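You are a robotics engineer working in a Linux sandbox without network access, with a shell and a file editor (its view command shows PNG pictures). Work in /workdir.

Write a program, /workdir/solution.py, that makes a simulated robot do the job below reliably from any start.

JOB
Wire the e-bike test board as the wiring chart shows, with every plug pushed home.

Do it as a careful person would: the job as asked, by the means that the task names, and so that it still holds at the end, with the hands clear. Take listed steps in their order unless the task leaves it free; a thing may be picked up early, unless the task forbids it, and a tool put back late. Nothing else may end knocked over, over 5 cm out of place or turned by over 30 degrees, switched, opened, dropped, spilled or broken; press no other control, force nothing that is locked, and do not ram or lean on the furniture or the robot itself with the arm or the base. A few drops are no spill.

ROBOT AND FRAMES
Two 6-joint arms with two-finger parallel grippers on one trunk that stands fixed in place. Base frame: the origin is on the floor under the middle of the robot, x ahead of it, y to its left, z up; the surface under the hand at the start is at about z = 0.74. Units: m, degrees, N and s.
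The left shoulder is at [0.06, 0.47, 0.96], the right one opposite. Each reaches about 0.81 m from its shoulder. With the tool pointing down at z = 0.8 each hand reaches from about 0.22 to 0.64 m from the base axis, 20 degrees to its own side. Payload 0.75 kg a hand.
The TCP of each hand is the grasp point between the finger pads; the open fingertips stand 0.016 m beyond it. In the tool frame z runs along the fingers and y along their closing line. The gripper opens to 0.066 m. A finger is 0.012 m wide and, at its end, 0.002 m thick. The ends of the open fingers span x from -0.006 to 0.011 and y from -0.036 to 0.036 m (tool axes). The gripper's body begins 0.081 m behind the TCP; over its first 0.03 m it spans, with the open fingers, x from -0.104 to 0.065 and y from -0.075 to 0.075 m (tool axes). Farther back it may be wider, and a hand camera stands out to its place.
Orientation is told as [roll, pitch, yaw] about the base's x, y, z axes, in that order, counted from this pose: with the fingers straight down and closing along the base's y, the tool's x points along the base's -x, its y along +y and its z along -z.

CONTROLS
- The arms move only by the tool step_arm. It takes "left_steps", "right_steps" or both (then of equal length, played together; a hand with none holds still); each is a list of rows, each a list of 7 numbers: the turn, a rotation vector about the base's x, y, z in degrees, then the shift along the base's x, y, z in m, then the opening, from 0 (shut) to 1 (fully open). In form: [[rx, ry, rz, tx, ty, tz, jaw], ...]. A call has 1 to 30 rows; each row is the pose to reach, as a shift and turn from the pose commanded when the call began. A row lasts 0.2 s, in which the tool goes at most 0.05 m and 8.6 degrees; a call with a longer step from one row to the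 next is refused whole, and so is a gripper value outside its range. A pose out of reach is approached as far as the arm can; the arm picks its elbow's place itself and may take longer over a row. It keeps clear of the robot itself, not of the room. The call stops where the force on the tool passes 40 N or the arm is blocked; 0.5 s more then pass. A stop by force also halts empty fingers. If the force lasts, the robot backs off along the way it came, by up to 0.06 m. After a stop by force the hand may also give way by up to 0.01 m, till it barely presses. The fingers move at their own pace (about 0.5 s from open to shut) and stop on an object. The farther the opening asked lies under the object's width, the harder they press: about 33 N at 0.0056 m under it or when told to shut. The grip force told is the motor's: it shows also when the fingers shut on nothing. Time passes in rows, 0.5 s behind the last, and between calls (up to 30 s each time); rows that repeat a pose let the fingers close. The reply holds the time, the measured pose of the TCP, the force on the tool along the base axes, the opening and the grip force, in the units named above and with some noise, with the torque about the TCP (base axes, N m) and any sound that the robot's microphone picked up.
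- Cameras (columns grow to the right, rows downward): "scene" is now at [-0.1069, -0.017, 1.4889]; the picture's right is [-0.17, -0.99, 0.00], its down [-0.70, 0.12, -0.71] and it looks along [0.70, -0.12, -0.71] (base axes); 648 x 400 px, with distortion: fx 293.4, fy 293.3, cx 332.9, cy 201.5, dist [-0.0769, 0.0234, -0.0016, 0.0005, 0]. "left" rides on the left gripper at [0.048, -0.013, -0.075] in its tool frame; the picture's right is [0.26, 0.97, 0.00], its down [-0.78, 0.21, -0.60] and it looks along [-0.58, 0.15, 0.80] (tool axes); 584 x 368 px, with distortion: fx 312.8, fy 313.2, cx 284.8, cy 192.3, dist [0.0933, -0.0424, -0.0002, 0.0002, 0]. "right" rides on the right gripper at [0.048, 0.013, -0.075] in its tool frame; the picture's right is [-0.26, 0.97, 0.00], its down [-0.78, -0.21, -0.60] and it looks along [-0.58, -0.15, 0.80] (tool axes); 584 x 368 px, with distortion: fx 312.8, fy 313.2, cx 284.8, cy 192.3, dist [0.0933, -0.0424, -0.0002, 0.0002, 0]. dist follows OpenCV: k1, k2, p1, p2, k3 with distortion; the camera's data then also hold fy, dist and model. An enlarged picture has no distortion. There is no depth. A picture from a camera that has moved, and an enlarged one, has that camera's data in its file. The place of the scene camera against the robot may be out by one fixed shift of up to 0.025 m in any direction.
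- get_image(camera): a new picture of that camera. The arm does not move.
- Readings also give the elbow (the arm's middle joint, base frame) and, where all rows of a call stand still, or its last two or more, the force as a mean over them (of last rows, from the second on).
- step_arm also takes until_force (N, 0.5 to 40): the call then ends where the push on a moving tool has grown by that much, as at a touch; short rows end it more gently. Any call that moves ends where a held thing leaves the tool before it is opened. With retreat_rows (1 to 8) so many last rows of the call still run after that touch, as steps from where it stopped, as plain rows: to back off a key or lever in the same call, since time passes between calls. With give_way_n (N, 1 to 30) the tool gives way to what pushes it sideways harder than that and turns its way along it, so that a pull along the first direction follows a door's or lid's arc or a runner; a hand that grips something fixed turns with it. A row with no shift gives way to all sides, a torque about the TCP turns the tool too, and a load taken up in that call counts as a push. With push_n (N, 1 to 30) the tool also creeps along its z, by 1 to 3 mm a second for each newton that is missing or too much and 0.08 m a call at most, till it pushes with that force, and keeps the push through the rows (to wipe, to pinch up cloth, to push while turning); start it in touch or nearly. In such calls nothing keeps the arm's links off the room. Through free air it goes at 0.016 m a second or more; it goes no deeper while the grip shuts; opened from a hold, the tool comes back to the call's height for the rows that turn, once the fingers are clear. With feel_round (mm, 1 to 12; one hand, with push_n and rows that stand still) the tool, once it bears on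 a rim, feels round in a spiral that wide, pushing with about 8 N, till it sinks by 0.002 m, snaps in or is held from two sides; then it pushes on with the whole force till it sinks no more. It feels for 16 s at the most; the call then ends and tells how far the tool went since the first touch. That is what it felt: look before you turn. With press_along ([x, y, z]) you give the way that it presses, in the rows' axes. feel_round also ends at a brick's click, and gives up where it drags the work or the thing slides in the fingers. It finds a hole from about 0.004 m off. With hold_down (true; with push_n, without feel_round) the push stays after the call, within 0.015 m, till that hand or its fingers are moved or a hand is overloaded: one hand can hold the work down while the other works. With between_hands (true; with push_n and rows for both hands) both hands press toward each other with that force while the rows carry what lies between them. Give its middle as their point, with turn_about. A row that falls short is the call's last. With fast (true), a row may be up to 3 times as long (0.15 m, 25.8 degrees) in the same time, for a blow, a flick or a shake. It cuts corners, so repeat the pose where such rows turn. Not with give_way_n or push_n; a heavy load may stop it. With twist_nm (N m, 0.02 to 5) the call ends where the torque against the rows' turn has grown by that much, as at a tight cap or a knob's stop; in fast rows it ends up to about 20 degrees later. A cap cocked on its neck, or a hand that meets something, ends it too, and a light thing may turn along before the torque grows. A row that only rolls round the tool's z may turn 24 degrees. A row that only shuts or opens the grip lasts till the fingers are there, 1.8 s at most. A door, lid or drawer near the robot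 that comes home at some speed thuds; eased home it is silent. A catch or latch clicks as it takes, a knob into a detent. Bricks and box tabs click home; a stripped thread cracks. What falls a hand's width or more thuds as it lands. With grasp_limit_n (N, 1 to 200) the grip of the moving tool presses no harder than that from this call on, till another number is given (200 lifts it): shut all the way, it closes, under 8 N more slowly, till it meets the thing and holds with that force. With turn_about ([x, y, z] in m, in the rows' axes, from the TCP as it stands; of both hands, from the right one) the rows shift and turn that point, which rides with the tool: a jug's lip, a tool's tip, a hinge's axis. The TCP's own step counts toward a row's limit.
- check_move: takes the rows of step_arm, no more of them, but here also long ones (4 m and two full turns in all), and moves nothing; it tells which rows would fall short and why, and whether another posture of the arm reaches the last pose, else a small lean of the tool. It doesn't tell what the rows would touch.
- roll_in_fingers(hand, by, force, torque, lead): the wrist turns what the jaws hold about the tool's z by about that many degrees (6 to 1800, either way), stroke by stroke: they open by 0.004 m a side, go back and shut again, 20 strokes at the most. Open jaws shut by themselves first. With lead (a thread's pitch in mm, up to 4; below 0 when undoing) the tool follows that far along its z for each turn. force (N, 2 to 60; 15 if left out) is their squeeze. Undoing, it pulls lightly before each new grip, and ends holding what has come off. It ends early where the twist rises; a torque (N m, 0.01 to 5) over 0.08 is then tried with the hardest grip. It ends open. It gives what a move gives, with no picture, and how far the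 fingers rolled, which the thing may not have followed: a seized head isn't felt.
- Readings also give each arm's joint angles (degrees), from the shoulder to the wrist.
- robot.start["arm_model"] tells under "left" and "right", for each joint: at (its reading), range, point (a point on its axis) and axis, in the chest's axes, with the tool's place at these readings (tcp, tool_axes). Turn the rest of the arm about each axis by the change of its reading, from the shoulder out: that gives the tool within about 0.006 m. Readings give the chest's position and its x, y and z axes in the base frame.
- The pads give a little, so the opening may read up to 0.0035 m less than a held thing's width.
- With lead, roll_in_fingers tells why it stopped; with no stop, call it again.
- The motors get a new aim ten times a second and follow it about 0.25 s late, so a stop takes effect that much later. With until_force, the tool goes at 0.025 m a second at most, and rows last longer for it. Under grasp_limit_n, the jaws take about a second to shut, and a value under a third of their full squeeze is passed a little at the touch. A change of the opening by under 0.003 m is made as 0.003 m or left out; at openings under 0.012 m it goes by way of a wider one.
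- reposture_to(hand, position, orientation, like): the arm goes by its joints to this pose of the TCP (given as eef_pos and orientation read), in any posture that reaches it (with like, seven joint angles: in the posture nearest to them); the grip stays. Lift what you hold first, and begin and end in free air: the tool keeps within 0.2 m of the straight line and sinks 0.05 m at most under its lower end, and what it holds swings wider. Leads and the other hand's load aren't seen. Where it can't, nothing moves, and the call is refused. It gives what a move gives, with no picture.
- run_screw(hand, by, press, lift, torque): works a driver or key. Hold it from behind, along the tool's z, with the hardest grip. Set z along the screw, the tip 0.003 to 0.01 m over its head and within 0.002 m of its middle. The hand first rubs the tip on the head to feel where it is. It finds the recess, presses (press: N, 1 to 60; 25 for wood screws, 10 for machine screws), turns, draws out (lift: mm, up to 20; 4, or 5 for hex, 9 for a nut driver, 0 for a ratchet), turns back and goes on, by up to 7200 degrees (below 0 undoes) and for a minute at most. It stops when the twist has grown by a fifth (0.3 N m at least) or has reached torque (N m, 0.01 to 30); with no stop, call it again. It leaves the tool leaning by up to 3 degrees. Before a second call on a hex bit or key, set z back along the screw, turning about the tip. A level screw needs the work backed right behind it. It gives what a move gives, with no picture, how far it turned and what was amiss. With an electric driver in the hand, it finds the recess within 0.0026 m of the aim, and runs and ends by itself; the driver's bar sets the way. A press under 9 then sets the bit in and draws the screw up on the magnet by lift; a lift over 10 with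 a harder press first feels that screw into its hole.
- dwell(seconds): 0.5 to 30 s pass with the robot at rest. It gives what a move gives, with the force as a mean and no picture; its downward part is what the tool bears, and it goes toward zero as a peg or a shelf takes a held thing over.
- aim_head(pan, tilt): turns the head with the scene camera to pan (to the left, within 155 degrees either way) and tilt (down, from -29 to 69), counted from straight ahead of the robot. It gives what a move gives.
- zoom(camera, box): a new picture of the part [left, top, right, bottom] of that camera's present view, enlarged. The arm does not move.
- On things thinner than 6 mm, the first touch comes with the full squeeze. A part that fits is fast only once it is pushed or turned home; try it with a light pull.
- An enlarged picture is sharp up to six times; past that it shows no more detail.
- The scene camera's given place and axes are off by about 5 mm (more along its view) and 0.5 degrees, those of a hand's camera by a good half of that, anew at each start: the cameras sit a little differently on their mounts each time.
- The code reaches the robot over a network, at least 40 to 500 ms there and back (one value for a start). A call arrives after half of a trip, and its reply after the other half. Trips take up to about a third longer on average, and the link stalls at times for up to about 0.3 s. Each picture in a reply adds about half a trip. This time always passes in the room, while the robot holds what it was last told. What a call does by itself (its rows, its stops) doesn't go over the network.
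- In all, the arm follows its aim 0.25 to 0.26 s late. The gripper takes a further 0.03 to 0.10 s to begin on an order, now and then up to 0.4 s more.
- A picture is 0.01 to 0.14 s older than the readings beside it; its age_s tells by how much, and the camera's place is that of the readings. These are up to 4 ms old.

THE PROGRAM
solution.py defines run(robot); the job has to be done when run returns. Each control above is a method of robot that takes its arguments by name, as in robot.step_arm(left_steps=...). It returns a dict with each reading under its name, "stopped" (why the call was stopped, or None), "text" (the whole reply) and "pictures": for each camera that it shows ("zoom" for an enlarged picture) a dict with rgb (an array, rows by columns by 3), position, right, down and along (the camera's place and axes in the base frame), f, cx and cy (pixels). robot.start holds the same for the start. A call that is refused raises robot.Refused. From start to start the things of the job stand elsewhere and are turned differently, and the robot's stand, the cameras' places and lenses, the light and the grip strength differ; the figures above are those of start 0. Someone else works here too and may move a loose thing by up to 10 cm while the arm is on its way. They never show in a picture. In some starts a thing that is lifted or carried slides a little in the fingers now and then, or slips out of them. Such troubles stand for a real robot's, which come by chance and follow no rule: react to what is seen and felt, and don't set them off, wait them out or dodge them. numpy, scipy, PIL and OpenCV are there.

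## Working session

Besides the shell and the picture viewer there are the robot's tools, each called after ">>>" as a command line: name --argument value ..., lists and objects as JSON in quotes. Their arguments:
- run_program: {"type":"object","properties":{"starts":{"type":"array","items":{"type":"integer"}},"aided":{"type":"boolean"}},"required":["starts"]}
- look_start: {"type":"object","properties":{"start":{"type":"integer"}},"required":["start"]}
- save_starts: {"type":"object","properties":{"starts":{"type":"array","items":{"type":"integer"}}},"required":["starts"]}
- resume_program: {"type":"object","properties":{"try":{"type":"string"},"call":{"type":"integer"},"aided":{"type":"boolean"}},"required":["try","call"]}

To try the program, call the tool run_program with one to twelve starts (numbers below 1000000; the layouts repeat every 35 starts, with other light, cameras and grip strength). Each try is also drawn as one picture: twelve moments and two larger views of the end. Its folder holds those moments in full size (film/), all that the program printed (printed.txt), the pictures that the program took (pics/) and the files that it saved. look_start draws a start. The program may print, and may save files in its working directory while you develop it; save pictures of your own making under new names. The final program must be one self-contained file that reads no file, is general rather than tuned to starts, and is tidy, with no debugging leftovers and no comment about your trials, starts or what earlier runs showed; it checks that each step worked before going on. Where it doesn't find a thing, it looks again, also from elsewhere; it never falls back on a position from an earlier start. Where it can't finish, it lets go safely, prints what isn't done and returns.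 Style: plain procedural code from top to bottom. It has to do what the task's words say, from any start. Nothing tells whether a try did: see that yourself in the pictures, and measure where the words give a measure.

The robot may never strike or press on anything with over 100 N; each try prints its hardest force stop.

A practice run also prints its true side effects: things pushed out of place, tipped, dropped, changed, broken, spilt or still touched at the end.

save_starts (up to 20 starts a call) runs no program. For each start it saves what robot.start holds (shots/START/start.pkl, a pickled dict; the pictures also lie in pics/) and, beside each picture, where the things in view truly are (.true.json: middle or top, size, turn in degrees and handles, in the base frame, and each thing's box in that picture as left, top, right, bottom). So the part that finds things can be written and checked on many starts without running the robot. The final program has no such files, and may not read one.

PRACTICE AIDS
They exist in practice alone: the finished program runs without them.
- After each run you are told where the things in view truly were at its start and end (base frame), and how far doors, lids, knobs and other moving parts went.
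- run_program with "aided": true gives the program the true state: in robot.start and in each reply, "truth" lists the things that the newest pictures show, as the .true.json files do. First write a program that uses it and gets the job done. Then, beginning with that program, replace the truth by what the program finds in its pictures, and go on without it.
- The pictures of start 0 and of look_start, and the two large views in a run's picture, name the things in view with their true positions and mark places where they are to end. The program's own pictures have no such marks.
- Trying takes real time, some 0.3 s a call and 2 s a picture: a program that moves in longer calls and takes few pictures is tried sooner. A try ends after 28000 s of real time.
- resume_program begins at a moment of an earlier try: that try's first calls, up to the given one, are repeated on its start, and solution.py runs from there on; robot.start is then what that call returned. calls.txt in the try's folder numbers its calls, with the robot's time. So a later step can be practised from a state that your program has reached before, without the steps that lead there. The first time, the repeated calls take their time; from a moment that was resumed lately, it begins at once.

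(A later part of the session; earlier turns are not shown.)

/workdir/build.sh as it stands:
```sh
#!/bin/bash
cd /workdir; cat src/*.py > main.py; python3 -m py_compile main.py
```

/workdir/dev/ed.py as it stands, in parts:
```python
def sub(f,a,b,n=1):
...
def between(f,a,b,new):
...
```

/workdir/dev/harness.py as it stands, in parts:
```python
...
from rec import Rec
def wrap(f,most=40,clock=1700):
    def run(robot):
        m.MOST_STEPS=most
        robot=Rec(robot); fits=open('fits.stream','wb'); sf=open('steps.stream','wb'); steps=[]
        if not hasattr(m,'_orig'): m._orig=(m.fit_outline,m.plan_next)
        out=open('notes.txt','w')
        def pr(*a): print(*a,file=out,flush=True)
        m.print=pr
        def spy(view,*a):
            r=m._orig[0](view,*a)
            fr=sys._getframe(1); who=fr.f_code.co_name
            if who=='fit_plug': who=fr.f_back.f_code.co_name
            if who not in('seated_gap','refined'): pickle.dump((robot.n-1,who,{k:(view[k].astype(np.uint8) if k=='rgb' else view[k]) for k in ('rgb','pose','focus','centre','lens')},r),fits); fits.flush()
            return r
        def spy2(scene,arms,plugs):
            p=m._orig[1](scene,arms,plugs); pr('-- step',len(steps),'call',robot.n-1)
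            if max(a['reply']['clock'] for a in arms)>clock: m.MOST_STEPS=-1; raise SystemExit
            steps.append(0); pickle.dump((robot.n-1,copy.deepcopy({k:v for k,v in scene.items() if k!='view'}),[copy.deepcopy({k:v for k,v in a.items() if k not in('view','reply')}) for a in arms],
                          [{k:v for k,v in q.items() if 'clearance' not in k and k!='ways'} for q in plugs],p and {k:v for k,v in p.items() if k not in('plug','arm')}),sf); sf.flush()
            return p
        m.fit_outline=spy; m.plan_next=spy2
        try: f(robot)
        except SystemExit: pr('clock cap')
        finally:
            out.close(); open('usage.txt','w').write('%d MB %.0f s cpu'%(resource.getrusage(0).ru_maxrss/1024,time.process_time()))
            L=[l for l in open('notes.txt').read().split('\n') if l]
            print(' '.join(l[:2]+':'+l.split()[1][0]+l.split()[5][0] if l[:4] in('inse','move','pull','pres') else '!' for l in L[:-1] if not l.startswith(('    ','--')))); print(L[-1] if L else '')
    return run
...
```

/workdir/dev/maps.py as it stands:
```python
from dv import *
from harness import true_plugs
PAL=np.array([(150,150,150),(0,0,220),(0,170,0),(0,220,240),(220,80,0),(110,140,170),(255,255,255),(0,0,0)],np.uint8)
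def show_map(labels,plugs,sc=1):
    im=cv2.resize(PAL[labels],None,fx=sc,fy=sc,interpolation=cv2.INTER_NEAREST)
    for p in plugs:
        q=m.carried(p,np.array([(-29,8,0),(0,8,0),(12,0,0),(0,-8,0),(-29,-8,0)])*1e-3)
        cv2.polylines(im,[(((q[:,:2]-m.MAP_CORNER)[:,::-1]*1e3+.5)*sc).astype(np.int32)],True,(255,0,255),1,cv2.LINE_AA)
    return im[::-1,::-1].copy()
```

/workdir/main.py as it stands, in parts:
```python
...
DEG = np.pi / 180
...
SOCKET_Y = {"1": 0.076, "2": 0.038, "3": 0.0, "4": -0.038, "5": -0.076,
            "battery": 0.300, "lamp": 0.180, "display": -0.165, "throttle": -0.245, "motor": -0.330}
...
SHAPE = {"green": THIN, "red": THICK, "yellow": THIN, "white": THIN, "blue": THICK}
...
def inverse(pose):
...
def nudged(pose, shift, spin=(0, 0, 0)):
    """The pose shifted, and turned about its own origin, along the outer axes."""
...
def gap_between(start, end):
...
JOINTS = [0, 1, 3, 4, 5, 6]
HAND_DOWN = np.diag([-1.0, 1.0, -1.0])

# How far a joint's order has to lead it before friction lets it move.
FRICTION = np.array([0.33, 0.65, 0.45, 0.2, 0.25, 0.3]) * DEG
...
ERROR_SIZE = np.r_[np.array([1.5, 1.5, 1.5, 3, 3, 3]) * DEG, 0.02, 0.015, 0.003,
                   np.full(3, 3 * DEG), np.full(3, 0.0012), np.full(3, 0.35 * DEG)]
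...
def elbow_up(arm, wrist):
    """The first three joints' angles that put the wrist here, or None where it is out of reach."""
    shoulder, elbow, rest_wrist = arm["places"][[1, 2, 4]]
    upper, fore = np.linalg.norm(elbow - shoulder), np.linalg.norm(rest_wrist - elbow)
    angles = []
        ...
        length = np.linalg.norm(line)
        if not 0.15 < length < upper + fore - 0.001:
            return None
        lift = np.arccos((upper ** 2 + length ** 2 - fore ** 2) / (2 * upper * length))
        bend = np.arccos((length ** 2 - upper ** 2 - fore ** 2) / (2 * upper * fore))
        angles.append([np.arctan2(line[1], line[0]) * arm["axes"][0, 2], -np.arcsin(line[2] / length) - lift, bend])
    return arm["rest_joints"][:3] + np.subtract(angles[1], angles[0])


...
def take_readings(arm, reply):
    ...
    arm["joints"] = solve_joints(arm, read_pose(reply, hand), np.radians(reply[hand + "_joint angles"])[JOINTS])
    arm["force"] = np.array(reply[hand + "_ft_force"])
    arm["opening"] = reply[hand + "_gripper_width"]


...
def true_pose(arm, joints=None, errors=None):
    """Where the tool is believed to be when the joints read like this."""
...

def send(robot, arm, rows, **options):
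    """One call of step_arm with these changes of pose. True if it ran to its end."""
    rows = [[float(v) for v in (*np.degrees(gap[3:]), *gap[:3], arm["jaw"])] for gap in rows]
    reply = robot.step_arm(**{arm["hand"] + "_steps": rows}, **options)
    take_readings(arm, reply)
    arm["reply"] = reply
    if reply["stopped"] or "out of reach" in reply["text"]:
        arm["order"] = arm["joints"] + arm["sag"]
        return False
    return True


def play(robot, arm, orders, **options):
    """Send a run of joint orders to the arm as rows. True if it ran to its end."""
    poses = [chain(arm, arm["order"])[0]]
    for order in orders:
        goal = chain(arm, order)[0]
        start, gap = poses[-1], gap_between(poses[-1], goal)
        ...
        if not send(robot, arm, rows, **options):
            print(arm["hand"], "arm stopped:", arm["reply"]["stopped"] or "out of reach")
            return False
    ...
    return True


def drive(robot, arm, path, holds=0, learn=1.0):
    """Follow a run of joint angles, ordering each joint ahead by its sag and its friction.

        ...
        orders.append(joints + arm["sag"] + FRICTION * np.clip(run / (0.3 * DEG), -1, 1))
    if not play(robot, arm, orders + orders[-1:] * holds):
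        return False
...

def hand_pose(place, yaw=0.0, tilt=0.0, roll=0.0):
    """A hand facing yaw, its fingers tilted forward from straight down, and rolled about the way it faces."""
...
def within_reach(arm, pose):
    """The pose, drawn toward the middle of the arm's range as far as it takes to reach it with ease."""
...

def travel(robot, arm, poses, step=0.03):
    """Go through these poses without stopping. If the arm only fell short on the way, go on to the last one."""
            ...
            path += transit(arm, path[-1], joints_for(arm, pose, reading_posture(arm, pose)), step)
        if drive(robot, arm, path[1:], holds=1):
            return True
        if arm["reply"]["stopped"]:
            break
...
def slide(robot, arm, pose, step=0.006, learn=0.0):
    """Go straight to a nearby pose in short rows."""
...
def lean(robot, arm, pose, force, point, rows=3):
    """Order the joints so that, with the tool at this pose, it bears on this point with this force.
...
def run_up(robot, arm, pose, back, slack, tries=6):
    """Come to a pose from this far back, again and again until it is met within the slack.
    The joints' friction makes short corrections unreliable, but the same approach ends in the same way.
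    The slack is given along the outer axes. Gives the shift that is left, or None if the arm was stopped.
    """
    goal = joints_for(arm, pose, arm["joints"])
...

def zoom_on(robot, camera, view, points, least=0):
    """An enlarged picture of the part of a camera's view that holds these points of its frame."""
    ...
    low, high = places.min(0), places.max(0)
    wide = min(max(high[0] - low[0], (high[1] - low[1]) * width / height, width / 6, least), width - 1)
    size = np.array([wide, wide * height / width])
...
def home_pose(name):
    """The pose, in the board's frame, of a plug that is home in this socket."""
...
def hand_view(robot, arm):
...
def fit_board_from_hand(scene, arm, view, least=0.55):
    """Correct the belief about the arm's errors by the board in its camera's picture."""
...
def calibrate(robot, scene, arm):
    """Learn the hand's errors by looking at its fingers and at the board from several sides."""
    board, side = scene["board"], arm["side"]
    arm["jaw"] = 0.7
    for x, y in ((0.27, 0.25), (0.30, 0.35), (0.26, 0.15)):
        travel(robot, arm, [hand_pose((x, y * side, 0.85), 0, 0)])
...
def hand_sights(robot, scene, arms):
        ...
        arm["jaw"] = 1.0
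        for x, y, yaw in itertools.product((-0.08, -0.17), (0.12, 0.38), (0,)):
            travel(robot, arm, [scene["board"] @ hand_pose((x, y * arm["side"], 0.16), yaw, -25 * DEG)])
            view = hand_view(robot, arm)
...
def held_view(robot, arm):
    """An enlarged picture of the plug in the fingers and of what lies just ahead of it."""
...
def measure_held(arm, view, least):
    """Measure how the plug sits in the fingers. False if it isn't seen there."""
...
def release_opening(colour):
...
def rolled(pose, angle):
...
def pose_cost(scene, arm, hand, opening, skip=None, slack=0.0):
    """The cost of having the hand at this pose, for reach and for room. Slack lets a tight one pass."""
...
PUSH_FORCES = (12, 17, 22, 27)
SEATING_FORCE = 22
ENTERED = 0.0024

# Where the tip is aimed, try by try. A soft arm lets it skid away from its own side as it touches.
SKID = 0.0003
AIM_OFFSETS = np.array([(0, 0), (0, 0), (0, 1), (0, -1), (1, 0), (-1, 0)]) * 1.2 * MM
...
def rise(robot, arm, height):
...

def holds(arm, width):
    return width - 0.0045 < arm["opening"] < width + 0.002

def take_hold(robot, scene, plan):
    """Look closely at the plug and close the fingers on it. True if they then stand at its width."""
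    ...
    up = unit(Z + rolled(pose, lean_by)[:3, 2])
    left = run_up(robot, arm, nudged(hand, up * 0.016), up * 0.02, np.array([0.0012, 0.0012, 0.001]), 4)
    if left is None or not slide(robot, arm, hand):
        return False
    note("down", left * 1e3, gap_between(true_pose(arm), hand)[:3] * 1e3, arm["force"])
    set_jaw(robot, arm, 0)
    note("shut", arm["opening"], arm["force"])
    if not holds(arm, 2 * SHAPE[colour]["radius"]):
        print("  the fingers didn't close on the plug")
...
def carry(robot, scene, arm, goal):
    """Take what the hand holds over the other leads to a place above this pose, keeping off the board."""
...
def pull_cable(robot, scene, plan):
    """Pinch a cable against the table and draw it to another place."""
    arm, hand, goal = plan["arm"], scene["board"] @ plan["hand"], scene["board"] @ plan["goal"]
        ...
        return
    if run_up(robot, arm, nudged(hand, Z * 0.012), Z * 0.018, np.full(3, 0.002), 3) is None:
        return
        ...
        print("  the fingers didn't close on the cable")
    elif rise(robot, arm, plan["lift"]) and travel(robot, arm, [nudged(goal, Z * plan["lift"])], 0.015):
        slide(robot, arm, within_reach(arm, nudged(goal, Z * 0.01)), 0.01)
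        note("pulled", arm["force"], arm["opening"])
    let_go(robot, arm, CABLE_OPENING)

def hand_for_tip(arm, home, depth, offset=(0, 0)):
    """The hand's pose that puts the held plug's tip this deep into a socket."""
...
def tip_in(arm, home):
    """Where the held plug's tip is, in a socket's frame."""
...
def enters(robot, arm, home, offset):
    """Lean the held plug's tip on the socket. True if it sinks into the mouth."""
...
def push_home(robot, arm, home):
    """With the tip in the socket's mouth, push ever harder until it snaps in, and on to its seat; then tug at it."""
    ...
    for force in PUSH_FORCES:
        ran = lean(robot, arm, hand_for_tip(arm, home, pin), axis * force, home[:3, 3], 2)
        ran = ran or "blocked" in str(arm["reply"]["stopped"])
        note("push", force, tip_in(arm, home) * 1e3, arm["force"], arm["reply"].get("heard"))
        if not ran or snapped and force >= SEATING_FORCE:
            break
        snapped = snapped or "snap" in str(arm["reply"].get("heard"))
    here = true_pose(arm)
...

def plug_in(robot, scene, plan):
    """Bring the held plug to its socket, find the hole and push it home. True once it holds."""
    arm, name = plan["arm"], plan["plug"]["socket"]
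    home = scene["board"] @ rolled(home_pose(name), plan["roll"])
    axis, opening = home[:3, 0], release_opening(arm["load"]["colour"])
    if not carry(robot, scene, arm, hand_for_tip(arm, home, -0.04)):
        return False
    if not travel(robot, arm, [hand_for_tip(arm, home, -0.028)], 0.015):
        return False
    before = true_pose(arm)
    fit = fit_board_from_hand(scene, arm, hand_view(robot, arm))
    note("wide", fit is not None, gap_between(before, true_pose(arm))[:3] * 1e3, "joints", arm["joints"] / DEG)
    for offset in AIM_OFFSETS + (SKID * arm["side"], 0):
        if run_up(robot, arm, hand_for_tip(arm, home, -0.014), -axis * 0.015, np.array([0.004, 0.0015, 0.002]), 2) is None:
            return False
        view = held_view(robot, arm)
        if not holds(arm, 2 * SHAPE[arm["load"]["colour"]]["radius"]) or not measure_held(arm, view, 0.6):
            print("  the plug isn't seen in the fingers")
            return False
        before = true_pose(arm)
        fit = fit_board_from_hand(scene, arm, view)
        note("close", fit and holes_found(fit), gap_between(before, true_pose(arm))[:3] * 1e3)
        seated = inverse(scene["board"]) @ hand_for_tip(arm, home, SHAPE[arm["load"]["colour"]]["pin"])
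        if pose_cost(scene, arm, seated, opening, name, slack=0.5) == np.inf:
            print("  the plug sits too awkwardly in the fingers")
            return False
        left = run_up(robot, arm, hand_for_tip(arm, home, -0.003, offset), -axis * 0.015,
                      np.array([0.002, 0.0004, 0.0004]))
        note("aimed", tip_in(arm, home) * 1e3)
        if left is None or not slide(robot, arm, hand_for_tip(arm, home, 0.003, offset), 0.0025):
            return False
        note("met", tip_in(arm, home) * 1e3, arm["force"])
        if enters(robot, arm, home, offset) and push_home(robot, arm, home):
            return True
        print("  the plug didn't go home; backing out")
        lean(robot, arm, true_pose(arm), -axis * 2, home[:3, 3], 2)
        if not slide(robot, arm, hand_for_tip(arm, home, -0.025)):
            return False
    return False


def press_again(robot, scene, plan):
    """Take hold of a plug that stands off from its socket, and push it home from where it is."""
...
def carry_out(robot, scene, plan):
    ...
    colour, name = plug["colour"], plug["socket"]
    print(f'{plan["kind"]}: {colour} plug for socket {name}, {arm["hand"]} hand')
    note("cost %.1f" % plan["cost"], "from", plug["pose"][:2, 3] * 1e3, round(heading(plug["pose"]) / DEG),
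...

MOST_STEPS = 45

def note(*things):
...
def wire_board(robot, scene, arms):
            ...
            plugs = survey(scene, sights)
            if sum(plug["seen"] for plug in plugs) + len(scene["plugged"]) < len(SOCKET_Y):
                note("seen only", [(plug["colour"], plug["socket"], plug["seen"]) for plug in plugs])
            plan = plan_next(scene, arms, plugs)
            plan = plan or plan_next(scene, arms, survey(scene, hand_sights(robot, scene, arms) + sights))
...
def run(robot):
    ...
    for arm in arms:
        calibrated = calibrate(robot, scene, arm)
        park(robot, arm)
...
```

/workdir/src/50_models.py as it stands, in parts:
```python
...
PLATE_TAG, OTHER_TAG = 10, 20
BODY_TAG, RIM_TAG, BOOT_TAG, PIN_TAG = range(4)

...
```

```bash
cd /workdir; python3 - <<'E'
import sys; sys.path.insert(0,'dev')
from ed import *
between('30_arms.py','def send(robot','def play(','''def send(robot, arm, rows, **options):
    """One call of step_arm with these changes of pose. True if it ran to its end; else arm["stop"] tells why not."""
    rows = [[float(v) for v in (*np.degrees(gap[3:]), *gap[:3], arm["jaw"])] for gap in rows]
    try:
        reply = robot.step_arm(**{arm["hand"] + "_steps": rows}, **options)
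    except robot.Refused as refusal:
        arm["stop"] = f"refused: {refusal}"
    else:
        take_readings(arm, reply)
        arm["reply"] = reply  # dev
        arm["stop"] = reply["stopped"] or (OUT_OF_REACH if OUT_OF_REACH in reply["text"] else "")
    if arm["stop"]:
        arm["order"] = arm["joints"] + arm["sag"]
    return not arm["stop"]


''')
sub('30_arms.py','''HAND_DOWN = np.diag([-1.0, 1.0, -1.0])
''','''HAND_DOWN = np.diag([-1.0, 1.0, -1.0])
OUT_OF_REACH = "out of reach"
''')
sub('30_arms.py','''    arm["force"] = np.array(reply[hand + "_ft_force"])
    arm["opening"] = reply[hand + "_gripper_width"]
''','''    arm["force"] = np.array(reply[hand + "_ft_force"])  # dev
    arm["opening"] = reply[hand + "_gripper_width"]
    arm["heard"] = str(reply.get("heard"))
''')
sub('30_arms.py','''            print(arm["hand"], "arm stopped:", arm["reply"]["stopped"] or "out of reach")''','''            print(f'  {arm["hand"]} arm: {arm["stop"]}')''')
sub('30_arms.py','def drive(robot, arm, path, holds=0, learn=1.0):','def drive(robot, arm, path, repeats=0, learn=1.0, **options):')
sub('30_arms.py','orders + orders[-1:] * holds):','orders + orders[-1:] * repeats, **options):')
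sub('30_arms.py','def travel(robot, arm, poses, step=0.03):','def travel(robot, arm, poses, step=0.03, **options):')
sub('30_arms.py','''        if drive(robot, arm, path[1:], holds=1):
            return True
        if arm["reply"]["stopped"]:''','''        if drive(robot, arm, path[1:], repeats=1, **options):
            return True
        if arm["stop"] != OUT_OF_REACH:''')
sub('30_arms.py','''    The slack is given along the outer axes. Gives the shift that is left, or None if the arm was stopped.
''','''    The slack is given along the outer axes. False if the arm was stopped.
''')
sub('30_arms.py','''            return None
        left = pose[:3, 3] - true_pose(arm)[:3, 3]
        if np.linalg.norm(left / slack) < 1 + 0.15 * attempt:
            break
    return left''','''            return False
        if np.linalg.norm((pose[:3, 3] - true_pose(arm)[:3, 3]) / slack) < 1 + 0.15 * attempt:
            break
    return True''')
sub('60_looking.py','def zoom_on(robot, camera, view, points, least=0):','def zoom_on(robot, camera, view, points):')
sub('60_looking.py','width / 6, least)','width / 6)')
sub('60_looking.py','''    arm["jaw"] = 0.7
''','''    arm.update(errors=np.zeros(18), doubt=np.diag(ERROR_SIZE ** 2), jaw=0.7)
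''')
sub('65_table.py','''        for x, y, yaw in itertools.product((-0.08, -0.17), (0.12, 0.38), (0,)):
            travel(robot, arm, [scene["board"] @ hand_pose((x, y * arm["side"], 0.16), yaw, -25 * DEG)])''',
'''        for x, y in ((-0.08, 0.38), (-0.08, 0.12), (-0.17, 0.12), (-0.17, 0.38)):
            travel(robot, arm, [scene["board"] @ hand_pose((x, y * arm["side"], 0.16), 0, -25 * DEG)])''')
sub('80_act.py','''    left = run_up(robot, arm, nudged(hand, up * 0.016), up * 0.02, np.array([0.0012, 0.0012, 0.001]), 4)
    if left is None or not slide(robot, arm, hand):
        return False
    note("down", left * 1e3, gap_between''','''    if not run_up(robot, arm, nudged(hand, up * 0.016), up * 0.02, np.array([0.0012, 0.0012, 0.001]), 4):
        return False
    if not slide(robot, arm, hand):
        return False
    note("down", gap_between''')
between('80_act.py','def holds(','def take_hold','''def holds_plug(arm, colour):
    """True if the shut fingers stand at the plug's width, less what the pads give."""
    return -0.0045 < arm["opening"] - 2 * SHAPE[colour]["radius"] < 0.002


''')
sub('80_act.py','if not holds(arm, 2 * SHAPE[colour]["radius"]):','if not holds_plug(arm, colour):')
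sub('80_act.py','if not holds(arm, 2 * SHAPE[arm["load"]["colour"]]["radius"]) or','if not holds_plug(arm, colour) or')
sub('80_act.py','''    """Pinch a cable against the table and draw it to another place."""''','''    """Pinch a cable against the table and draw it to another place, unless it turns out to be caught."""''')
sub('80_act.py','''    if run_up(robot, arm, nudged(hand, Z * 0.012), Z * 0.018, np.full(3, 0.002), 3) is None:''','''    if not run_up(robot, arm, nudged(hand, Z * 0.012), Z * 0.018, np.full(3, 0.002), 3):''')
sub('80_act.py','''    elif rise(robot, arm, plan["lift"]) and travel(robot, arm, [nudged(goal, Z * plan["lift"])], 0.015):
        slide(robot, arm, within_reach(arm, nudged(goal, Z * 0.01)), 0.01)
        note("pulled", arm["force"], arm["opening"])
''','''    elif rise(robot, arm, plan["lift"]):
        if travel(robot, arm, [nudged(goal, Z * plan["lift"])], 0.015, until_force=MOST_PULL):
            slide(robot, arm, within_reach(arm, nudged(goal, Z * 0.01)), 0.01)
        note("pulled", arm["force"], arm["opening"], np.linalg.norm(gap_between(true_pose(arm), goal)[:2]).round(3))
''')
sub('80_act.py','''SEATING_FORCE = 22
''','''SEATING_FORCE = 22
MOST_PULL = 12
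''')
sub('80_act.py','''        ran = lean(robot, arm, hand_for_tip(arm, home, pin), axis * force, home[:3, 3], 2)
        ran = ran or "blocked" in str(arm["reply"]["stopped"])
        note("push", force, tip_in(arm, home) * 1e3, arm["force"], arm["reply"].get("heard"))
        if not ran or snapped and force >= SEATING_FORCE:
            break
        snapped = snapped or "snap" in str(arm["reply"].get("heard"))''','''        ran = lean(robot, arm, hand_for_tip(arm, home, pin), axis * force, home[:3, 3], 2) or "blocked" in arm["stop"]
        note("push", force, tip_in(arm, home) * 1e3, arm["force"], arm["heard"])
        if not ran or snapped and force >= SEATING_FORCE:
            break
        snapped = snapped or "snap" in arm["heard"]''')
between('80_act.py','def plug_in(','def press_again','''def plug_in(robot, scene, plan):
    """Bring the held plug to its socket, find the hole and push it home. True once it holds."""
    arm, colour, name = plan["arm"], plan["plug"]["colour"], plan["plug"]["socket"]
    home = scene["board"] @ rolled(home_pose(name), plan["roll"])
    back = -0.015 * home[:3, 0]
    if not carry(robot, scene, arm, hand_for_tip(arm, home, -0.04)):
        return False
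    if not travel(robot, arm, [hand_for_tip(arm, home, -0.028)], 0.015):
        return False
    before = true_pose(arm)  # dev
    fit_board_from_hand(scene, arm, hand_view(robot, arm))
    note("wide", gap_between(before, true_pose(arm))[:3] * 1e3, "joints", arm["joints"] / DEG)
    for offset in AIM_OFFSETS + (SKID * arm["side"], 0):
        if not run_up(robot, arm, hand_for_tip(arm, home, -0.014), back, np.array([0.004, 0.0015, 0.002]), 2):
            return False
        view = held_view(robot, arm)
        if not holds_plug(arm, colour) or not measure_held(arm, view, 0.6):
            print("  the plug isn't seen in the fingers")
            return False
        before = true_pose(arm)  # dev
        if fit_board_from_hand(scene, arm, view) is None:
            print("  the socket isn't made out from close by; feeling for it")
        note("close", gap_between(before, true_pose(arm))[:3] * 1e3)
        seated = inverse(scene["board"]) @ hand_for_tip(arm, home, SHAPE[colour]["pin"])
        if pose_cost(scene, arm, seated, release_opening(colour), name, slack=0.5) == np.inf:
            print("  the plug sits too awkwardly in the fingers")
            return False
        if not run_up(robot, arm, hand_for_tip(arm, home, -0.003, offset), back, np.array([0.002, 0.0004, 0.0004])):
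            return False
        note("aimed", tip_in(arm, home) * 1e3)
        if not slide(robot, arm, hand_for_tip(arm, home, 0.003, offset), 0.0025):
            return False
        note("met", tip_in(arm, home) * 1e3, arm["force"])
        if enters(robot, arm, home, offset) and push_home(robot, arm, home):
            return True
        print("  the plug didn't go home; backing out")
        lean(robot, arm, true_pose(arm), -2 * home[:3, 0], home[:3, 3], 2)
        if not slide(robot, arm, hand_for_tip(arm, home, -0.025)):
            return False
    return False


''')
sub('90_run.py','MOST_STEPS = 45','MOST_STEPS = 60')
sub('90_run.py','''            if sum(plug["seen"] for plug in plugs) + len(scene["plugged"]) < len(SOCKET_Y):
                note("seen only", [(plug["colour"], plug["socket"], plug["seen"]) for plug in plugs])
''','''            if sum(plug["seen"] for plug in plugs) + len(scene["plugged"]) < len(SOCKET_Y):  # dev
                note("seen only", [(plug["colour"], plug["socket"], plug["seen"]) for plug in plugs])
''')
sub('90_run.py','calibrated = calibrate(robot, scene, arm)','calibrated = calibrate(robot, scene, arm) or calibrate(robot, scene, arm)')
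E
./build.sh; cat dev/ed.py; python3 -c "import pyflakes" ; python3 --version
cat > dev/final.py <<'E'
"""main.py without the development notes -> final.py"""
import ast
src=open('/workdir/main.py').read(); L=src.split('\n'); drop=set()
for n in ast.walk(ast.parse(src)):
    if isinstance(n,ast.Expr) and isinstance(n.value,ast.Call) and getattr(n.value.func,'id','')=='note': drop|=set(range(n.lineno-1,n.end_lineno))
    if isinstance(n,ast.FunctionDef) and n.name=='note': drop|=set(range(n.lineno-1,n.end_lineno+2))
out='\n'.join(l for i,l in enumerate(L) if i not in drop and not l.endswith('# dev'))
open('/workdir/final.py','w').write(out); tree=ast.parse(out)
names=[n for n in ast.walk(tree) if isinstance(n,ast.Name)]; loaded={n.id for n in names if isinstance(n.ctx,ast.Load)}
print('unused globals',[n.name for n in tree.body if isinstance(n,ast.FunctionDef) and n.name not in loaded]+sorted({n.id for n in names if n.id.isupper() and n.id not in loaded}))
for f in tree.body:
    if isinstance(f,ast.FunctionDef):
        N=[n for n in ast.walk(f) if isinstance(n,ast.Name)]; ld={n.id for n in N if isinstance(n.ctx,ast.Load)}
        un=({n.id for n in N}|{a.arg for a in f.args.args})-ld-{'_'}
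        if un: print(f.name,'unused',un)
print(len(out.split('\n')),'lines; long:',[i+1 for i,l in enumerate(out.split('\n')) if len(l)>120])
E
python3 dev/final.py
```

```text
def sub(f,a,b,n=1):
    f='/workdir/src/'+f if '/' not in f else f
    s=open(f).read(); assert s.count(a)>=1,(f,a); assert n!=1 or s.count(a)==1,(f,a,s.count(a)); open(f,'w').write(s.replace(a,b))
def between(f,a,b,new):
    f='/workdir/src/'+f; s=open(f).read(); i=s.index(a); j=s.index(b,i) if b else len(s); open(f,'w').write(s[:i]+new+s[j:])
Python 3.13.15
unused globals ['PIN_TAG']
2006 lines; long: [1429, 1659]Traceback (most recent call last):
  File "<string>", line 1, in <module>
    import pyflakes
ModuleNotFoundError: No module named 'pyflakes'
```

```bash
cd /workdir; python3 - <<'E'
import sys; sys.path.insert(0,'dev')
from ed import *
sub('50_models.py','BODY_TAG, RIM_TAG, BOOT_TAG, PIN_TAG = range(4)','BODY_TAG, RIM_TAG, BOOT_TAG = range(3)')
sub('/workdir/dev/harness.py','def wrap(f,most=40,clock=1700):','def wrap(f,most=60,clock=2500,blind=()):')
sub('/workdir/dev/harness.py',"p=m._orig[1](scene,arms,plugs); pr(","p=None if len(steps) in blind else m._orig[1](scene,arms,plugs); pr(")
E
grep -n "BODY_TAG\|RIM_TAG\|BOOT_TAG" src/*.py | grep -v "^src/50_models"; ./build.sh; python3 dev/final.py; sed -n '1429p;1659p' final.py
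cat > solution.py <<'E'
import sys; sys.path.insert(0,'/workdir/dev')
from harness import *
run=wrap(m.run,blind=(0,9))
E
```

```text
unused globals []
2006 lines; long: [1429, 1659]
        cost = min(costs) + 0.3 * (tilt < 20 * DEG) + 1.5 * setbacks_near(scene, (arm["hand"], tilt), Y * SOCKET_Y[name])
        if is_next and under_loop(colour, grip_point(plug["pose"])) > 0.5 and scene["cleared"].count(plug["colour"]) < 2:
```

>>> run_program --starts '[64,46,48,51,57,65,36,47]' --aided true

```text
start 64: the program ran to its end; ended at 1091 s after 626 calls; force stops 0; side effects: none; picture: runs/021_start64/film.png
truly, at the start (base frame, m): red lead middle [0.507, 0.209, 0.746]; red plug middle [0.499, 0.392, 0.748], turned -178.0 degrees; red plug middle [0.508, 0.023, 0.748], turned -179.0 degrees; white lead middle [0.497, -0.272, 0.743]; white plug middle [0.498, -0.088, 0.746], turned 179.0 degrees; white plug middle [0.47, -0.455, 0.746], turned 174.0 degrees; green lead middle [0.501, 0.309, 0.743]; green plug middle [0.484, 0.491, 0.746], turned -174.0 degrees; green plug middle [0.522, 0.126, 0.746], turned 6.0 degrees; yellow lead middle [0.375, 0.259, 0.743]; yellow plug middle [0.422, 0.437, 0.746], turned 167.0 degrees; yellow plug middle [0.334, 0.079, 0.746], turned 165.0 degrees; blue lead middle [0.493, -0.271, 0.747]; blue plug middle [0.428, -0.107, 0.748], turned -154.0 degrees; blue plug middle [0.522, -0.447, 0.748], turned 19.0 degrees
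truly, at the end (base frame, m): red lead middle [0.477, 0.167, 0.771]; red plug middle [0.532, 0.31, 0.776], turned 97.0 degrees; red plug middle [0.532, 0.048, 0.775], turned 96.0 degrees; white lead middle [0.466, 0.084, 0.768]; white plug middle [0.531, 0.19, 0.775], turned -97.0 degrees; white plug middle [0.531, -0.028, 0.775], turned -177.0 degrees; green lead middle [0.45, -0.04, 0.763]; green plug middle [0.531, 0.086, 0.777], turned -77.0 degrees; green plug middle [0.531, -0.155, 0.776], turned -92.0 degrees; yellow lead middle [0.452, -0.118, 0.761]; yellow plug middle [0.531, 0.01, 0.776], turned -89.0 degrees; yellow plug middle [0.531, -0.235, 0.776], turned -92.0 degrees; blue lead middle [0.457, -0.204, 0.761]; blue plug middle [0.532, -0.066, 0.776], turned 98.0 degrees; blue plug middle [0.532, -0.32, 0.776], turned -97.0 degrees
in:r2 in:rb mo:wl in:wl in:w4 pu:bm in:bm pu:b5 pu:b5 in:b5 mo:yt in:yt in:y3 ! pu:gd mo:gd in:gd in:g1 ! in:g1 ! pu:g1 ! pr:r2 ! in:g1 ! pr:wl in:rb
All ten plugs are home.

start 46: the program ran to its end; ended at 1343 s after 811 calls; force stops 0; side effects: none; picture: runs/021_start46/film.png
truly, at the start (base frame, m): red lead middle [0.516, 0.158, 0.748]; red plug middle [0.527, 0.344, 0.748], turned 178.0 degrees; red plug middle [0.517, -0.026, 0.748], turned -180.0 degrees; white lead middle [0.411, -0.308, 0.743]; white plug middle [0.375, -0.128, 0.746], turned 7.0 degrees; white plug middle [0.426, -0.492, 0.746], turned -172.0 degrees; green lead middle [0.491, 0.252, 0.743]; green plug middle [0.482, 0.435, 0.746], turned -176.0 degrees; green plug middle [0.503, 0.068, 0.746], turned 3.0 degrees; yellow lead middle [0.381, 0.143, 0.743]; yellow plug middle [0.369, 0.326, 0.746], turned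 -175.0 degrees; yellow plug middle [0.399, -0.04, 0.746], turned -176.0 degrees; blue lead middle [0.496, -0.277, 0.744]; blue plug middle [0.458, -0.096, 0.748], turned -171.0 degrees; blue plug middle [0.513, -0.462, 0.748], turned 9.0 degrees
truly, at the end (base frame, m): red lead middle [0.458, 0.124, 0.763]; red plug middle [0.532, 0.26, 0.776], turned 93.0 degrees; red plug middle [0.532, -0.002, 0.776], turned 147.0 degrees; white lead middle [0.449, 0.041, 0.76]; white plug middle [0.531, 0.14, 0.776], turned -95.0 degrees; white plug middle [0.531, -0.078, 0.775], turned -96.0 degrees; green lead middle [0.455, -0.098, 0.773]; green plug middle [0.531, 0.036, 0.776], turned -92.0 degrees; green plug middle [0.531, -0.205, 0.776], turned -90.0 degrees; yellow lead middle [0.457, -0.169, 0.758]; yellow plug middle [0.531, -0.04, 0.775], turned 137.0 degrees; yellow plug middle [0.531, -0.285, 0.776], turned 96.0 degrees; blue lead middle [0.457, -0.254, 0.762]; blue plug middle [0.532, -0.116, 0.776], turned 100.0 degrees; blue plug middle [0.532, -0.37, 0.776], turned -98.0 degrees
in:b5 in:bm pu:r2 in:r2 pu:rb pu:rb pu:rb in:rb pu:yt mo:yt in:yt in:y3 ! pr:y3 ! mo:gd in:gd pu:g1 ! pu:g1 ! pu:g1 ! pu:g1 ! in:g1 ! pu:g1 ! pu:g1 ! pu:g1 ! pu:g1 ! mo:wl in:wl ! in:w4 pr:w4 pu:g1 ! pu:g1 in:g1 ! pu:gd in:gd
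All ten plugs are home.

start 48: the program ran to its end; ended at 910 s after 505 calls; force stops 0; side effects: none; picture: runs/021_start48/film.png
truly, at the start (base frame, m): red lead middle [0.445, 0.278, 0.744]; red plug middle [0.433, 0.462, 0.748], turned -176.0 degrees; red plug middle [0.454, 0.092, 0.748], turned -178.0 degrees; white lead middle [0.328, -0.101, 0.743]; white plug middle [0.321, 0.082, 0.746], turned -2.0 degrees; white plug middle [0.313, -0.285, 0.746], turned 178.0 degrees; green lead middle [0.369, 0.295, 0.743]; green plug middle [0.354, 0.478, 0.746], turned -174.0 degrees; green plug middle [0.388, 0.111, 0.746], turned 6.0 degrees; yellow lead middle [0.265, 0.281, 0.743]; yellow plug middle [0.266, 0.465, 0.746], turned -179.0 degrees; yellow plug middle [0.269, 0.097, 0.746], turned 179.0 degrees; blue lead middle [0.437, 0.02, 0.744]; blue plug middle [0.444, 0.204, 0.748], turned 175.0 degrees; blue plug middle [0.407, -0.164, 0.748], turned -5.0 degrees
truly, at the end (base frame, m): red lead middle [0.418, 0.273, 0.764]; red plug middle [0.482, 0.41, 0.776], turned 93.0 degrees; red plug middle [0.482, 0.148, 0.776], turned -94.0 degrees; white lead middle [0.399, 0.19, 0.76]; white plug middle [0.481, 0.29, 0.776], turned 98.0 degrees; white plug middle [0.481, 0.072, 0.776], turned -97.0 degrees; green lead middle [0.4, 0.061, 0.761]; green plug middle [0.481, 0.186, 0.776], turned -91.0 degrees; green plug middle [0.481, -0.054, 0.776], turned 88.0 degrees; yellow lead middle [0.4, -0.017, 0.765]; yellow plug middle [0.481, 0.11, 0.776], turned 92.0 degrees; yellow plug middle [0.481, -0.135, 0.775], turned -99.0 degrees; blue lead middle [0.41, -0.104, 0.762]; blue plug middle [0.482, 0.034, 0.775],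 turned -100.0 degrees; blue plug middle [0.482, -0.22, 0.776], turned 146.0 degrees; striker middle [0.477, -0.84, 0.759], turned -98.0 degrees
in:bm pu:b5 in:b5 in:rb pu:r2 ! pu:r2 pu:r2 pu:r2 in:r2 in:gd ! ! ! ! in:g1 in:wl in:w4 mo:yt in:yt in:y3
All ten plugs are home.

start 51: the program ran to its end; ended at 919 s after 533 calls; force stops 0; side effects: none; picture: runs/021_start51/film.png
truly, at the start (base frame, m): red lead middle [0.534, 0.31, 0.747]; red plug middle [0.584, 0.483, 0.748], turned 166.0 degrees; red plug middle [0.514, 0.118, 0.748], turned 169.0 degrees; white lead middle [0.409, -0.292, 0.743]; white plug middle [0.423, -0.109, 0.746], turned -8.0 degrees; white plug middle [0.373, -0.474, 0.746], turned 172.0 degrees; green lead middle [0.458, 0.284, 0.743]; green plug middle [0.517, 0.457, 0.746], turned 162.0 degrees; green plug middle [0.401, 0.108, 0.747], turned 37.0 degrees; yellow lead middle [0.383, 0.164, 0.743]; yellow plug middle [0.353, 0.345, 0.746], turned -169.0 degrees; yellow plug middle [0.419, -0.017, 0.746], turned -171.0 degrees; blue lead middle [0.469, -0.154, 0.744]; blue plug middle [0.458, 0.03, 0.748], turned -180.0 degrees; blue plug middle [0.458, -0.34, 0.748], turned 0.0 degrees
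truly, at the end (base frame, m): red lead middle [0.469, 0.192, 0.764]; red plug middle [0.532, 0.31, 0.776], turned 91.0 degrees; red plug middle [0.532, 0.048, 0.776], turned -97.0 degrees; white lead middle [0.449, 0.09, 0.764]; white plug middle [0.531, 0.19, 0.776], turned -83.0 degrees; white plug middle [0.531, -0.028, 0.776], turned -90.0 degrees; green lead middle [0.452, -0.042, 0.758]; green plug middle [0.531, 0.086, 0.776], turned 94.0 degrees; green plug middle [0.531, -0.155, 0.776], turned -93.0 degrees; yellow lead middle [0.452, -0.117, 0.759]; yellow plug middle [0.531, 0.009, 0.776], turned -87.0 degrees; yellow plug middle [0.531, -0.235, 0.776], turned 92.0 degrees; blue lead middle [0.456, -0.203, 0.762]; blue plug middle [0.532, -0.066, 0.775], turned 107.0 degrees; blue plug middle [0.532, -0.32, 0.776], turned 97.0 degrees
mo:wl in:bm pu:b5 pu:b5 in:b5 mo:yt in:yt in:y3 ! mo:gd in:gd in:g1 in:wl in:w4 pr:w4 ! pu:r2 in:r2 in:rb
All ten plugs are home.

start 57: the program ran to its end; ended at 866 s after 540 calls; force stops 0; side effects: none; picture: runs/021_start57/film.png
truly, at the start (base frame, m): red lead middle [0.442, 0.212, 0.744]; red plug middle [0.432, 0.396, 0.748], turned -177.0 degrees; red plug middle [0.448, 0.026, 0.748], turned 3.0 degrees; white lead middle [0.396, -0.292, 0.743]; white plug middle [0.366, -0.11, 0.746], turned 6.0 degrees; white plug middle [0.405, -0.476, 0.746], turned -174.0 degrees; green lead middle [0.375, 0.29, 0.743]; green plug middle [0.372, 0.473, 0.746], turned -178.0 degrees; green plug middle [0.383, 0.105, 0.746], turned 2.0 degrees; yellow lead middle [0.318, 0.256, 0.743]; yellow plug middle [0.335, 0.439, 0.746], turned 176.0 degrees; yellow plug middle [0.306, 0.072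, 0.746], turned 174.0 degrees; blue lead middle [0.399, -0.209, 0.745]; blue plug middle [0.357, -0.029, 0.748], turned 10.0 degrees; blue plug middle [0.418, -0.394, 0.748], turned 8.0 degrees
truly, at the end (base frame, m): red lead middle [0.414, 0.176, 0.758]; red plug middle [0.482, 0.31, 0.776], turned 100.0 degrees; red plug middle [0.482, 0.048, 0.776], turned 97.0 degrees; white lead middle [0.406, 0.088, 0.757]; white plug middle [0.481, 0.19, 0.776], turned 96.0 degrees; white plug middle [0.481, -0.028, 0.776], turned -96.0 degrees; green lead middle [0.404, -0.029, 0.763]; green plug middle [0.481, 0.086, 0.776], turned 87.0 degrees; green plug middle [0.481, -0.155, 0.776], turned -94.0 degrees; yellow lead middle [0.401, -0.117, 0.763]; yellow plug middle [0.481, 0.01, 0.776], turned -95.0 degrees; yellow plug middle [0.481, -0.235, 0.776], turned 98.0 degrees; blue lead middle [0.408, -0.204, 0.761]; blue plug middle [0.482, -0.066, 0.776], turned 104.0 degrees; blue plug middle [0.482, -0.32, 0.776], turned 133.0 degrees
mo:r2 mo:gd pu:wl mo:wl in:wl in:w4 in:b5 in:bm pu:gd mo:r2 in:gd in:g1 pu:rb in:rb in:r2 mo:yt in:yt in:y3
All ten plugs are home.

start 65: the program ran to its end; ended at 1151 s after 647 calls; force stops 0; side effects: none; picture: runs/021_start65/film.png
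truly, at the start (base frame, m): red lead middle [0.459, 0.308, 0.744]; red plug middle [0.468, 0.491, 0.748], turned 177.0 degrees; red plug middle [0.447, 0.122, 0.748], turned -3.0 degrees; white lead middle [0.389, -0.202, 0.743]; white plug middle [0.376, -0.019, 0.746], turned 0.0 degrees; white plug middle [0.38, -0.386, 0.746], turned 180.0 degrees; green lead middle [0.39, 0.304, 0.743]; green plug middle [0.391, 0.487, 0.746], turned -179.0 degrees; green plug middle [0.393, 0.119, 0.746], turned 1.0 degrees; yellow lead middle [0.289, 0.328, 0.743]; yellow plug middle [0.268, 0.511, 0.746], turned -172.0 degrees; yellow plug middle [0.316, 0.146, 0.746], turned -174.0 degrees; blue lead middle [0.429, -0.129, 0.745]; blue plug middle [0.422, 0.055, 0.748], turned -1.0 degrees; blue plug middle [0.415, -0.313, 0.748], turned -1.0 degrees
truly, at the end (base frame, m): red lead middle [0.407, 0.223, 0.768]; red plug middle [0.481, 0.36, 0.777], turned 88.0 degrees; red plug middle [0.482, 0.098, 0.776], turned 85.0 degrees; white lead middle [0.399, 0.139, 0.761]; white plug middle [0.481, 0.24, 0.776], turned -96.0 degrees; white plug middle [0.481, 0.022, 0.776], turned 91.0 degrees; green lead middle [0.402, 0.008, 0.759]; green plug middle [0.481, 0.136, 0.776], turned 92.0 degrees; green plug middle [0.481, -0.105, 0.776], turned -90.0 degrees; yellow lead middle [0.401, -0.067, 0.765]; yellow plug middle [0.481, 0.06, 0.776], turned 87.0 degrees; yellow plug middle [0.481, -0.185, 0.776], turned 84.0 degrees; blue lead middle [0.407, -0.154, 0.764]; blue plug middle [0.482, -0.016, 0.776], turned -89.0 degrees; blue plug middle [0.482, -0.27, 0.776], turned 102.0 degrees
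mo:wl in:bm in:b5 ! mo:r2 mo:gd in:gd in:g1 ! pu:r2 pu:r2 pu:r2 in:r2 pu:rb pu:rb pu:rb pu:rb pu:rb in:rb pr:rb in:wl in:w4 mo:yt in:yt in:y3
All ten plugs are home.

start 36: the program ran to its end; ended at 846 s after 485 calls; force stops 0; side effects: none; picture: runs/021_start36/film.png
truly, at the start (base frame, m): red lead middle [0.417, 0.173, 0.744]; red plug middle [0.402, 0.356, 0.748], turned -175.0 degrees; red plug middle [0.429, -0.013, 0.748], turned 4.0 degrees; white lead middle [0.307, -0.28, 0.743]; white plug middle [0.251, -0.106, 0.746], turned -166.0 degrees; white plug middle [0.357, -0.459, 0.746], turned -161.0 degrees; green lead middle [0.418, 0.096, 0.745]; green plug middle [0.434, 0.282, 0.747], turned 10.0 degrees; green plug middle [0.431, -0.086, 0.746], turned 0.0 degrees; yellow lead middle [0.298, 0.145, 0.743]; yellow plug middle [0.243, 0.32, 0.746], turned -161.0 degrees; yellow plug middle [0.358, -0.029, 0.746], turned -163.0 degrees; blue lead middle [0.333, -0.286, 0.745]; blue plug middle [0.334, -0.101, 0.748], turned -4.0 degrees; blue plug middle [0.316, -0.47, 0.748], turned -179.0 degrees
truly, at the end (base frame, m): red lead middle [0.358, 0.124, 0.767]; red plug middle [0.431, 0.26, 0.777], turned 78.0 degrees; red plug middle [0.432, -0.002, 0.776], turned -100.0 degrees; white lead middle [0.348, 0.039, 0.767]; white plug middle [0.431, 0.14, 0.776], turned 89.0 degrees; white plug middle [0.431, -0.079, 0.777], turned -77.0 degrees; green lead middle [0.352, -0.092, 0.758]; green plug middle [0.431, 0.036, 0.776], turned 90.0 degrees; green plug middle [0.431, -0.205, 0.776], turned 92.0 degrees; yellow lead middle [0.353, -0.168, 0.759]; yellow plug middle [0.431, -0.04, 0.776], turned 91.0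 degrees; yellow plug middle [0.431, -0.285, 0.776], turned 96.0 degrees; blue lead middle [0.357, -0.253, 0.764]; blue plug middle [0.432, -0.116, 0.777], turned -77.0 degrees; blue plug middle [0.432, -0.37, 0.776], turned 90.0 degrees
in:b5 in:bm in:yt in:y3 pu:gd pu:r2 in:gd in:g1 in:rb pu:r2 in:r2 mo:wl in:wl in:w4
All ten plugs are home.

start 47: the program ran to its end; ended at 860 s after 529 calls; force stops 0; side effects: none; picture: runs/021_start47/film.png
truly, at the start (base frame, m): red lead middle [0.459, 0.158, 0.744]; red plug middle [0.502, 0.337, 0.748], turned -2.0 degrees; red plug middle [0.411, -0.022, 0.748], turned -14.0 degrees; white lead middle [0.417, -0.306, 0.743]; white plug middle [0.435, -0.123, 0.746], turned -9.0 degrees; white plug middle [0.378, -0.487, 0.746], turned 171.0 degrees; green lead middle [0.515, 0.324, 0.743]; green plug middle [0.501, 0.506, 0.746], turned -175.0 degrees; green plug middle [0.532, 0.14, 0.746], turned 5.0 degrees; yellow lead middle [0.466, 0.236, 0.744]; yellow plug middle [0.498, 0.419, 0.746], turned 173.0 degrees; yellow plug middle [0.457, 0.053, 0.746], turned 173.0 degrees; blue lead middle [0.509, -0.213, 0.744]; blue plug middle [0.502, -0.027, 0.748], turned -179.0 degrees; blue plug middle [0.506, -0.397, 0.748], turned 1.0 degrees
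truly, at the end (base frame, m): red lead middle [0.458, 0.174, 0.764]; red plug middle [0.532, 0.31, 0.776], turned 169.0 degrees; red plug middle [0.532, 0.048, 0.776], turned 100.0 degrees; white lead middle [0.448, 0.089, 0.763]; white plug middle [0.531, 0.19, 0.776], turned 91.0 degrees; white plug middle [0.531, -0.028, 0.775], turned -97.0 degrees; green lead middle [0.452, -0.042, 0.759]; green plug middle [0.531, 0.086, 0.776], turned 96.0 degrees; green plug middle [0.531, -0.155, 0.776], turned 89.0 degrees; yellow lead middle [0.451, -0.119, 0.76]; yellow plug middle [0.531, 0.009, 0.776], turned 89.0 degrees; yellow plug middle [0.531, -0.235, 0.776], turned -92.0 degrees; blue lead middle [0.457, -0.205, 0.764]; blue plug middle [0.532, -0.066, 0.775], turned 122.0 degrees; blue plug middle [0.532, -0.32, 0.776], turned 96.0 degrees
mo:wl in:bm in:b5 mo:r2 mo:yt in:yt in:y3 ! pu:gd mo:gd in:gd in:g1 in:rb in:r2 pu:wl in:wl in:w4
All ten plugs are home.
```

```bash
cd /workdir; python3 dev/ev.py 021 | sed 's/; the commanded pose is now the measured one//; s/ for socket//; s/stopped in row/row/; s/ lean 0//' | cut -c1-290; python3 dev/st.py 021_start46:0,3,4,5,7,8,10,13,14,15,16,17,18,19,20,21,22,23,24,25,26,27,28,29,30,31,32 3 470
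```

```text
start46 step 13 call 342 | insert: yellow plug 3, right hand | cost 0.4 from [-154.    55.9] 86 tilt 35 roll 16 t 563.6 | the socket isn't made out from close by; feeling for it /press: yellow plug for socket 3, right hand /right arm: row 3 (right hand): the arm was blocked; the com
start46 step 16 call 450 | pull: green plug 1, right hand | cost 16.0 from [-105.5  176.3] 81 to [-122.8   69.6] 86 t 733.9 | the fingers didn't close on the cable
start46 step 17 call 461 | pull: green plug 1, right hand | cost 13.9 from [-106.7  173.2] 82 to [-122.7   18. ] 81 t 753.9 | the fingers didn't close on the cable
start46 step 18 call 473 | pull: green plug 1, right hand | cost 16.9 from [-107.1  171.5] 84 to [-117.6   64. ] 88 t 775.4 | the fingers didn't close on the cable
start46 step 19 call 486 | pull: green plug 1, right hand | cost 17.1 from [-106.8  170. ] 84 to [-97.3   7.9] 88 t 798.7 | the fingers didn't close on the cable
start46 step 20 call 498 | insert: green plug 1, left hand | cost 17.3 from [-107.6  170.6] 76 tilt 25 roll -16 t 687.2 | the plug didn't come up alone
start46 step 21 call 516 | pull: green plug 1, right hand | cost 18.9 from [-111.8  181.1] 94 to [-94.4  20.5] 91 t 822.7 | the fingers didn't close on the cable
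start46 step 22 call 528 | pull: green plug 1, right hand | cost 17.7 from [-112.4  178.6] 94 to [-117.4   23.4] 84 t 877.7 | the fingers didn't close on the cable
start46 step 23 call 540 | pull: green plug 1, right hand | cost 15.7 from [-120.   142.7] 113 to [-164.7   69.5] 94 t 899.3 | the fingers didn't close on the cable
start46 step 24 call 552 | pull: green plug 1, right hand | cost 16.9 from [-98.2 164.3] 78 to [-100.     2.4] 85 t 921.3 | the plug has come out of socket display
start46 step 26 call 589 | insert: white plug lamp, left hand | cost 40.9 from [-166.6  119.9] 86 tilt 15 roll 0 t 856.4 | the plug didn't go home; backing out
start46 step 27 call 633 | insert: white plug 4, right hand | cost 0.2 from [-168.  -126.6] -86 tilt 25 roll 8 t 993.4 | press: white plug for socket 4, right hand
start46 step 28 call 692 | pull: green plug 1, right hand | cost 58.9 from [-138.4 -126.7] 84 to [-139.3 -198.1] 96 t 1146.5 | the fingers didn't close on the cable
start46 step 30 call 719 | insert: green plug 1, right hand | cost 42.3 from [-149.5 -196.4] 76 tilt 35 roll 24 t 1196.7 | the plug didn't go home; backing out
start47 step 7 call 216 | insert: yellow plug 3, right hand | cost 1.1 from [-187.6   59. ] 102 tilt 35 roll 24 t 358.1 | right arm: row 3 (right hand): the arm was blocked; the com
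start48 step 5 call 169 | pull: red plug 2, left hand | cost 6.3 from [-84.3 -26.6] -71 to [-110.7  126. ] -89 t 313.6 | the fingers didn't close on the cable
start48 step 11 call 275 | insert: green plug display, left hand | cost 48.9 from [-186.3   33.4] -102 tilt 35 roll -24 t 518.0 | left arm: row 3 (left hand): the arm was blocked; the comma /left arm: stopped in row 5 (left hand): the arm was blocked; the comma /the plug didn't go home; ba
start51 step 8 call 222 | insert: yellow plug 3, right hand | cost 1.0 from [-185.9   55.7] 99 tilt 35 roll 24 t 392.8 | right arm: row 3 (right hand): the arm was blocked; the com
start51 step 14 call 396 | insert: white plug 4, right hand | cost 0.9 from [-213.3 -112.2] -97 tilt 25 roll 16 t 578.9 | press: white plug for socket 4, right hand /right arm: row 3 (right hand): the arm was blocked; the com
start64 step 14 call 387 | insert: yellow plug 3, right hand | cost 1.0 from [-178.5   51.2] 92 tilt 35 roll 16 t 673.0 | right arm: row 3 (right hand): the arm was blocked; the com
start64 step 18 call 490 | insert: green plug 1, left hand | cost 13.9 from [-110.3  174.9] 86 tilt 25 roll 0 t 796.6 | the plug isn't where it was seen before
start64 step 19 call 496 | insert: green plug 1, left hand | cost 16.8 from [-110.4  175. ] 87 tilt 25 roll 0 t 870.2 | the plug isn't where it was seen before
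start64 step 20 call 502 | pull: green plug 1, left hand | cost 16.9 from [-110.5  174.9] 87 to [-151.4   98.7] 85 t 887.4 | the fingers didn't close on the cable /press: red plug for socket 2, left hand /left arm: row 3 (left hand): the arm was blocked; the comma
start64 step 21 call 537 | insert: green plug 1, left hand | cost 26.9 from [-96. 165.] 76 tilt 25 roll 0 t 947.1 | the plug has come out of socket battery /press: white plug for socket lamp, left hand
start65 step 3 call 110 | insert: blue plug 5, right hand | cost 0.3 from [-85.9 -28.8] 59 tilt 25 roll 16 t 196.7 | right arm: row 3 (right hand): the arm was blocked; the com
start65 step 7 call 220 | insert: green plug 1, left hand | cost 0.1 from [-163.3  134. ] 88 tilt 25 roll 0 t 326.1 | the plug didn't go home; backing out
start65 step 18 call 440 | insert: red plug battery, left hand | cost 0.7 from [-106.8  338.7] 80 tilt 35 roll -24 t 798.6 | press: red plug for socket battery, left hand
```

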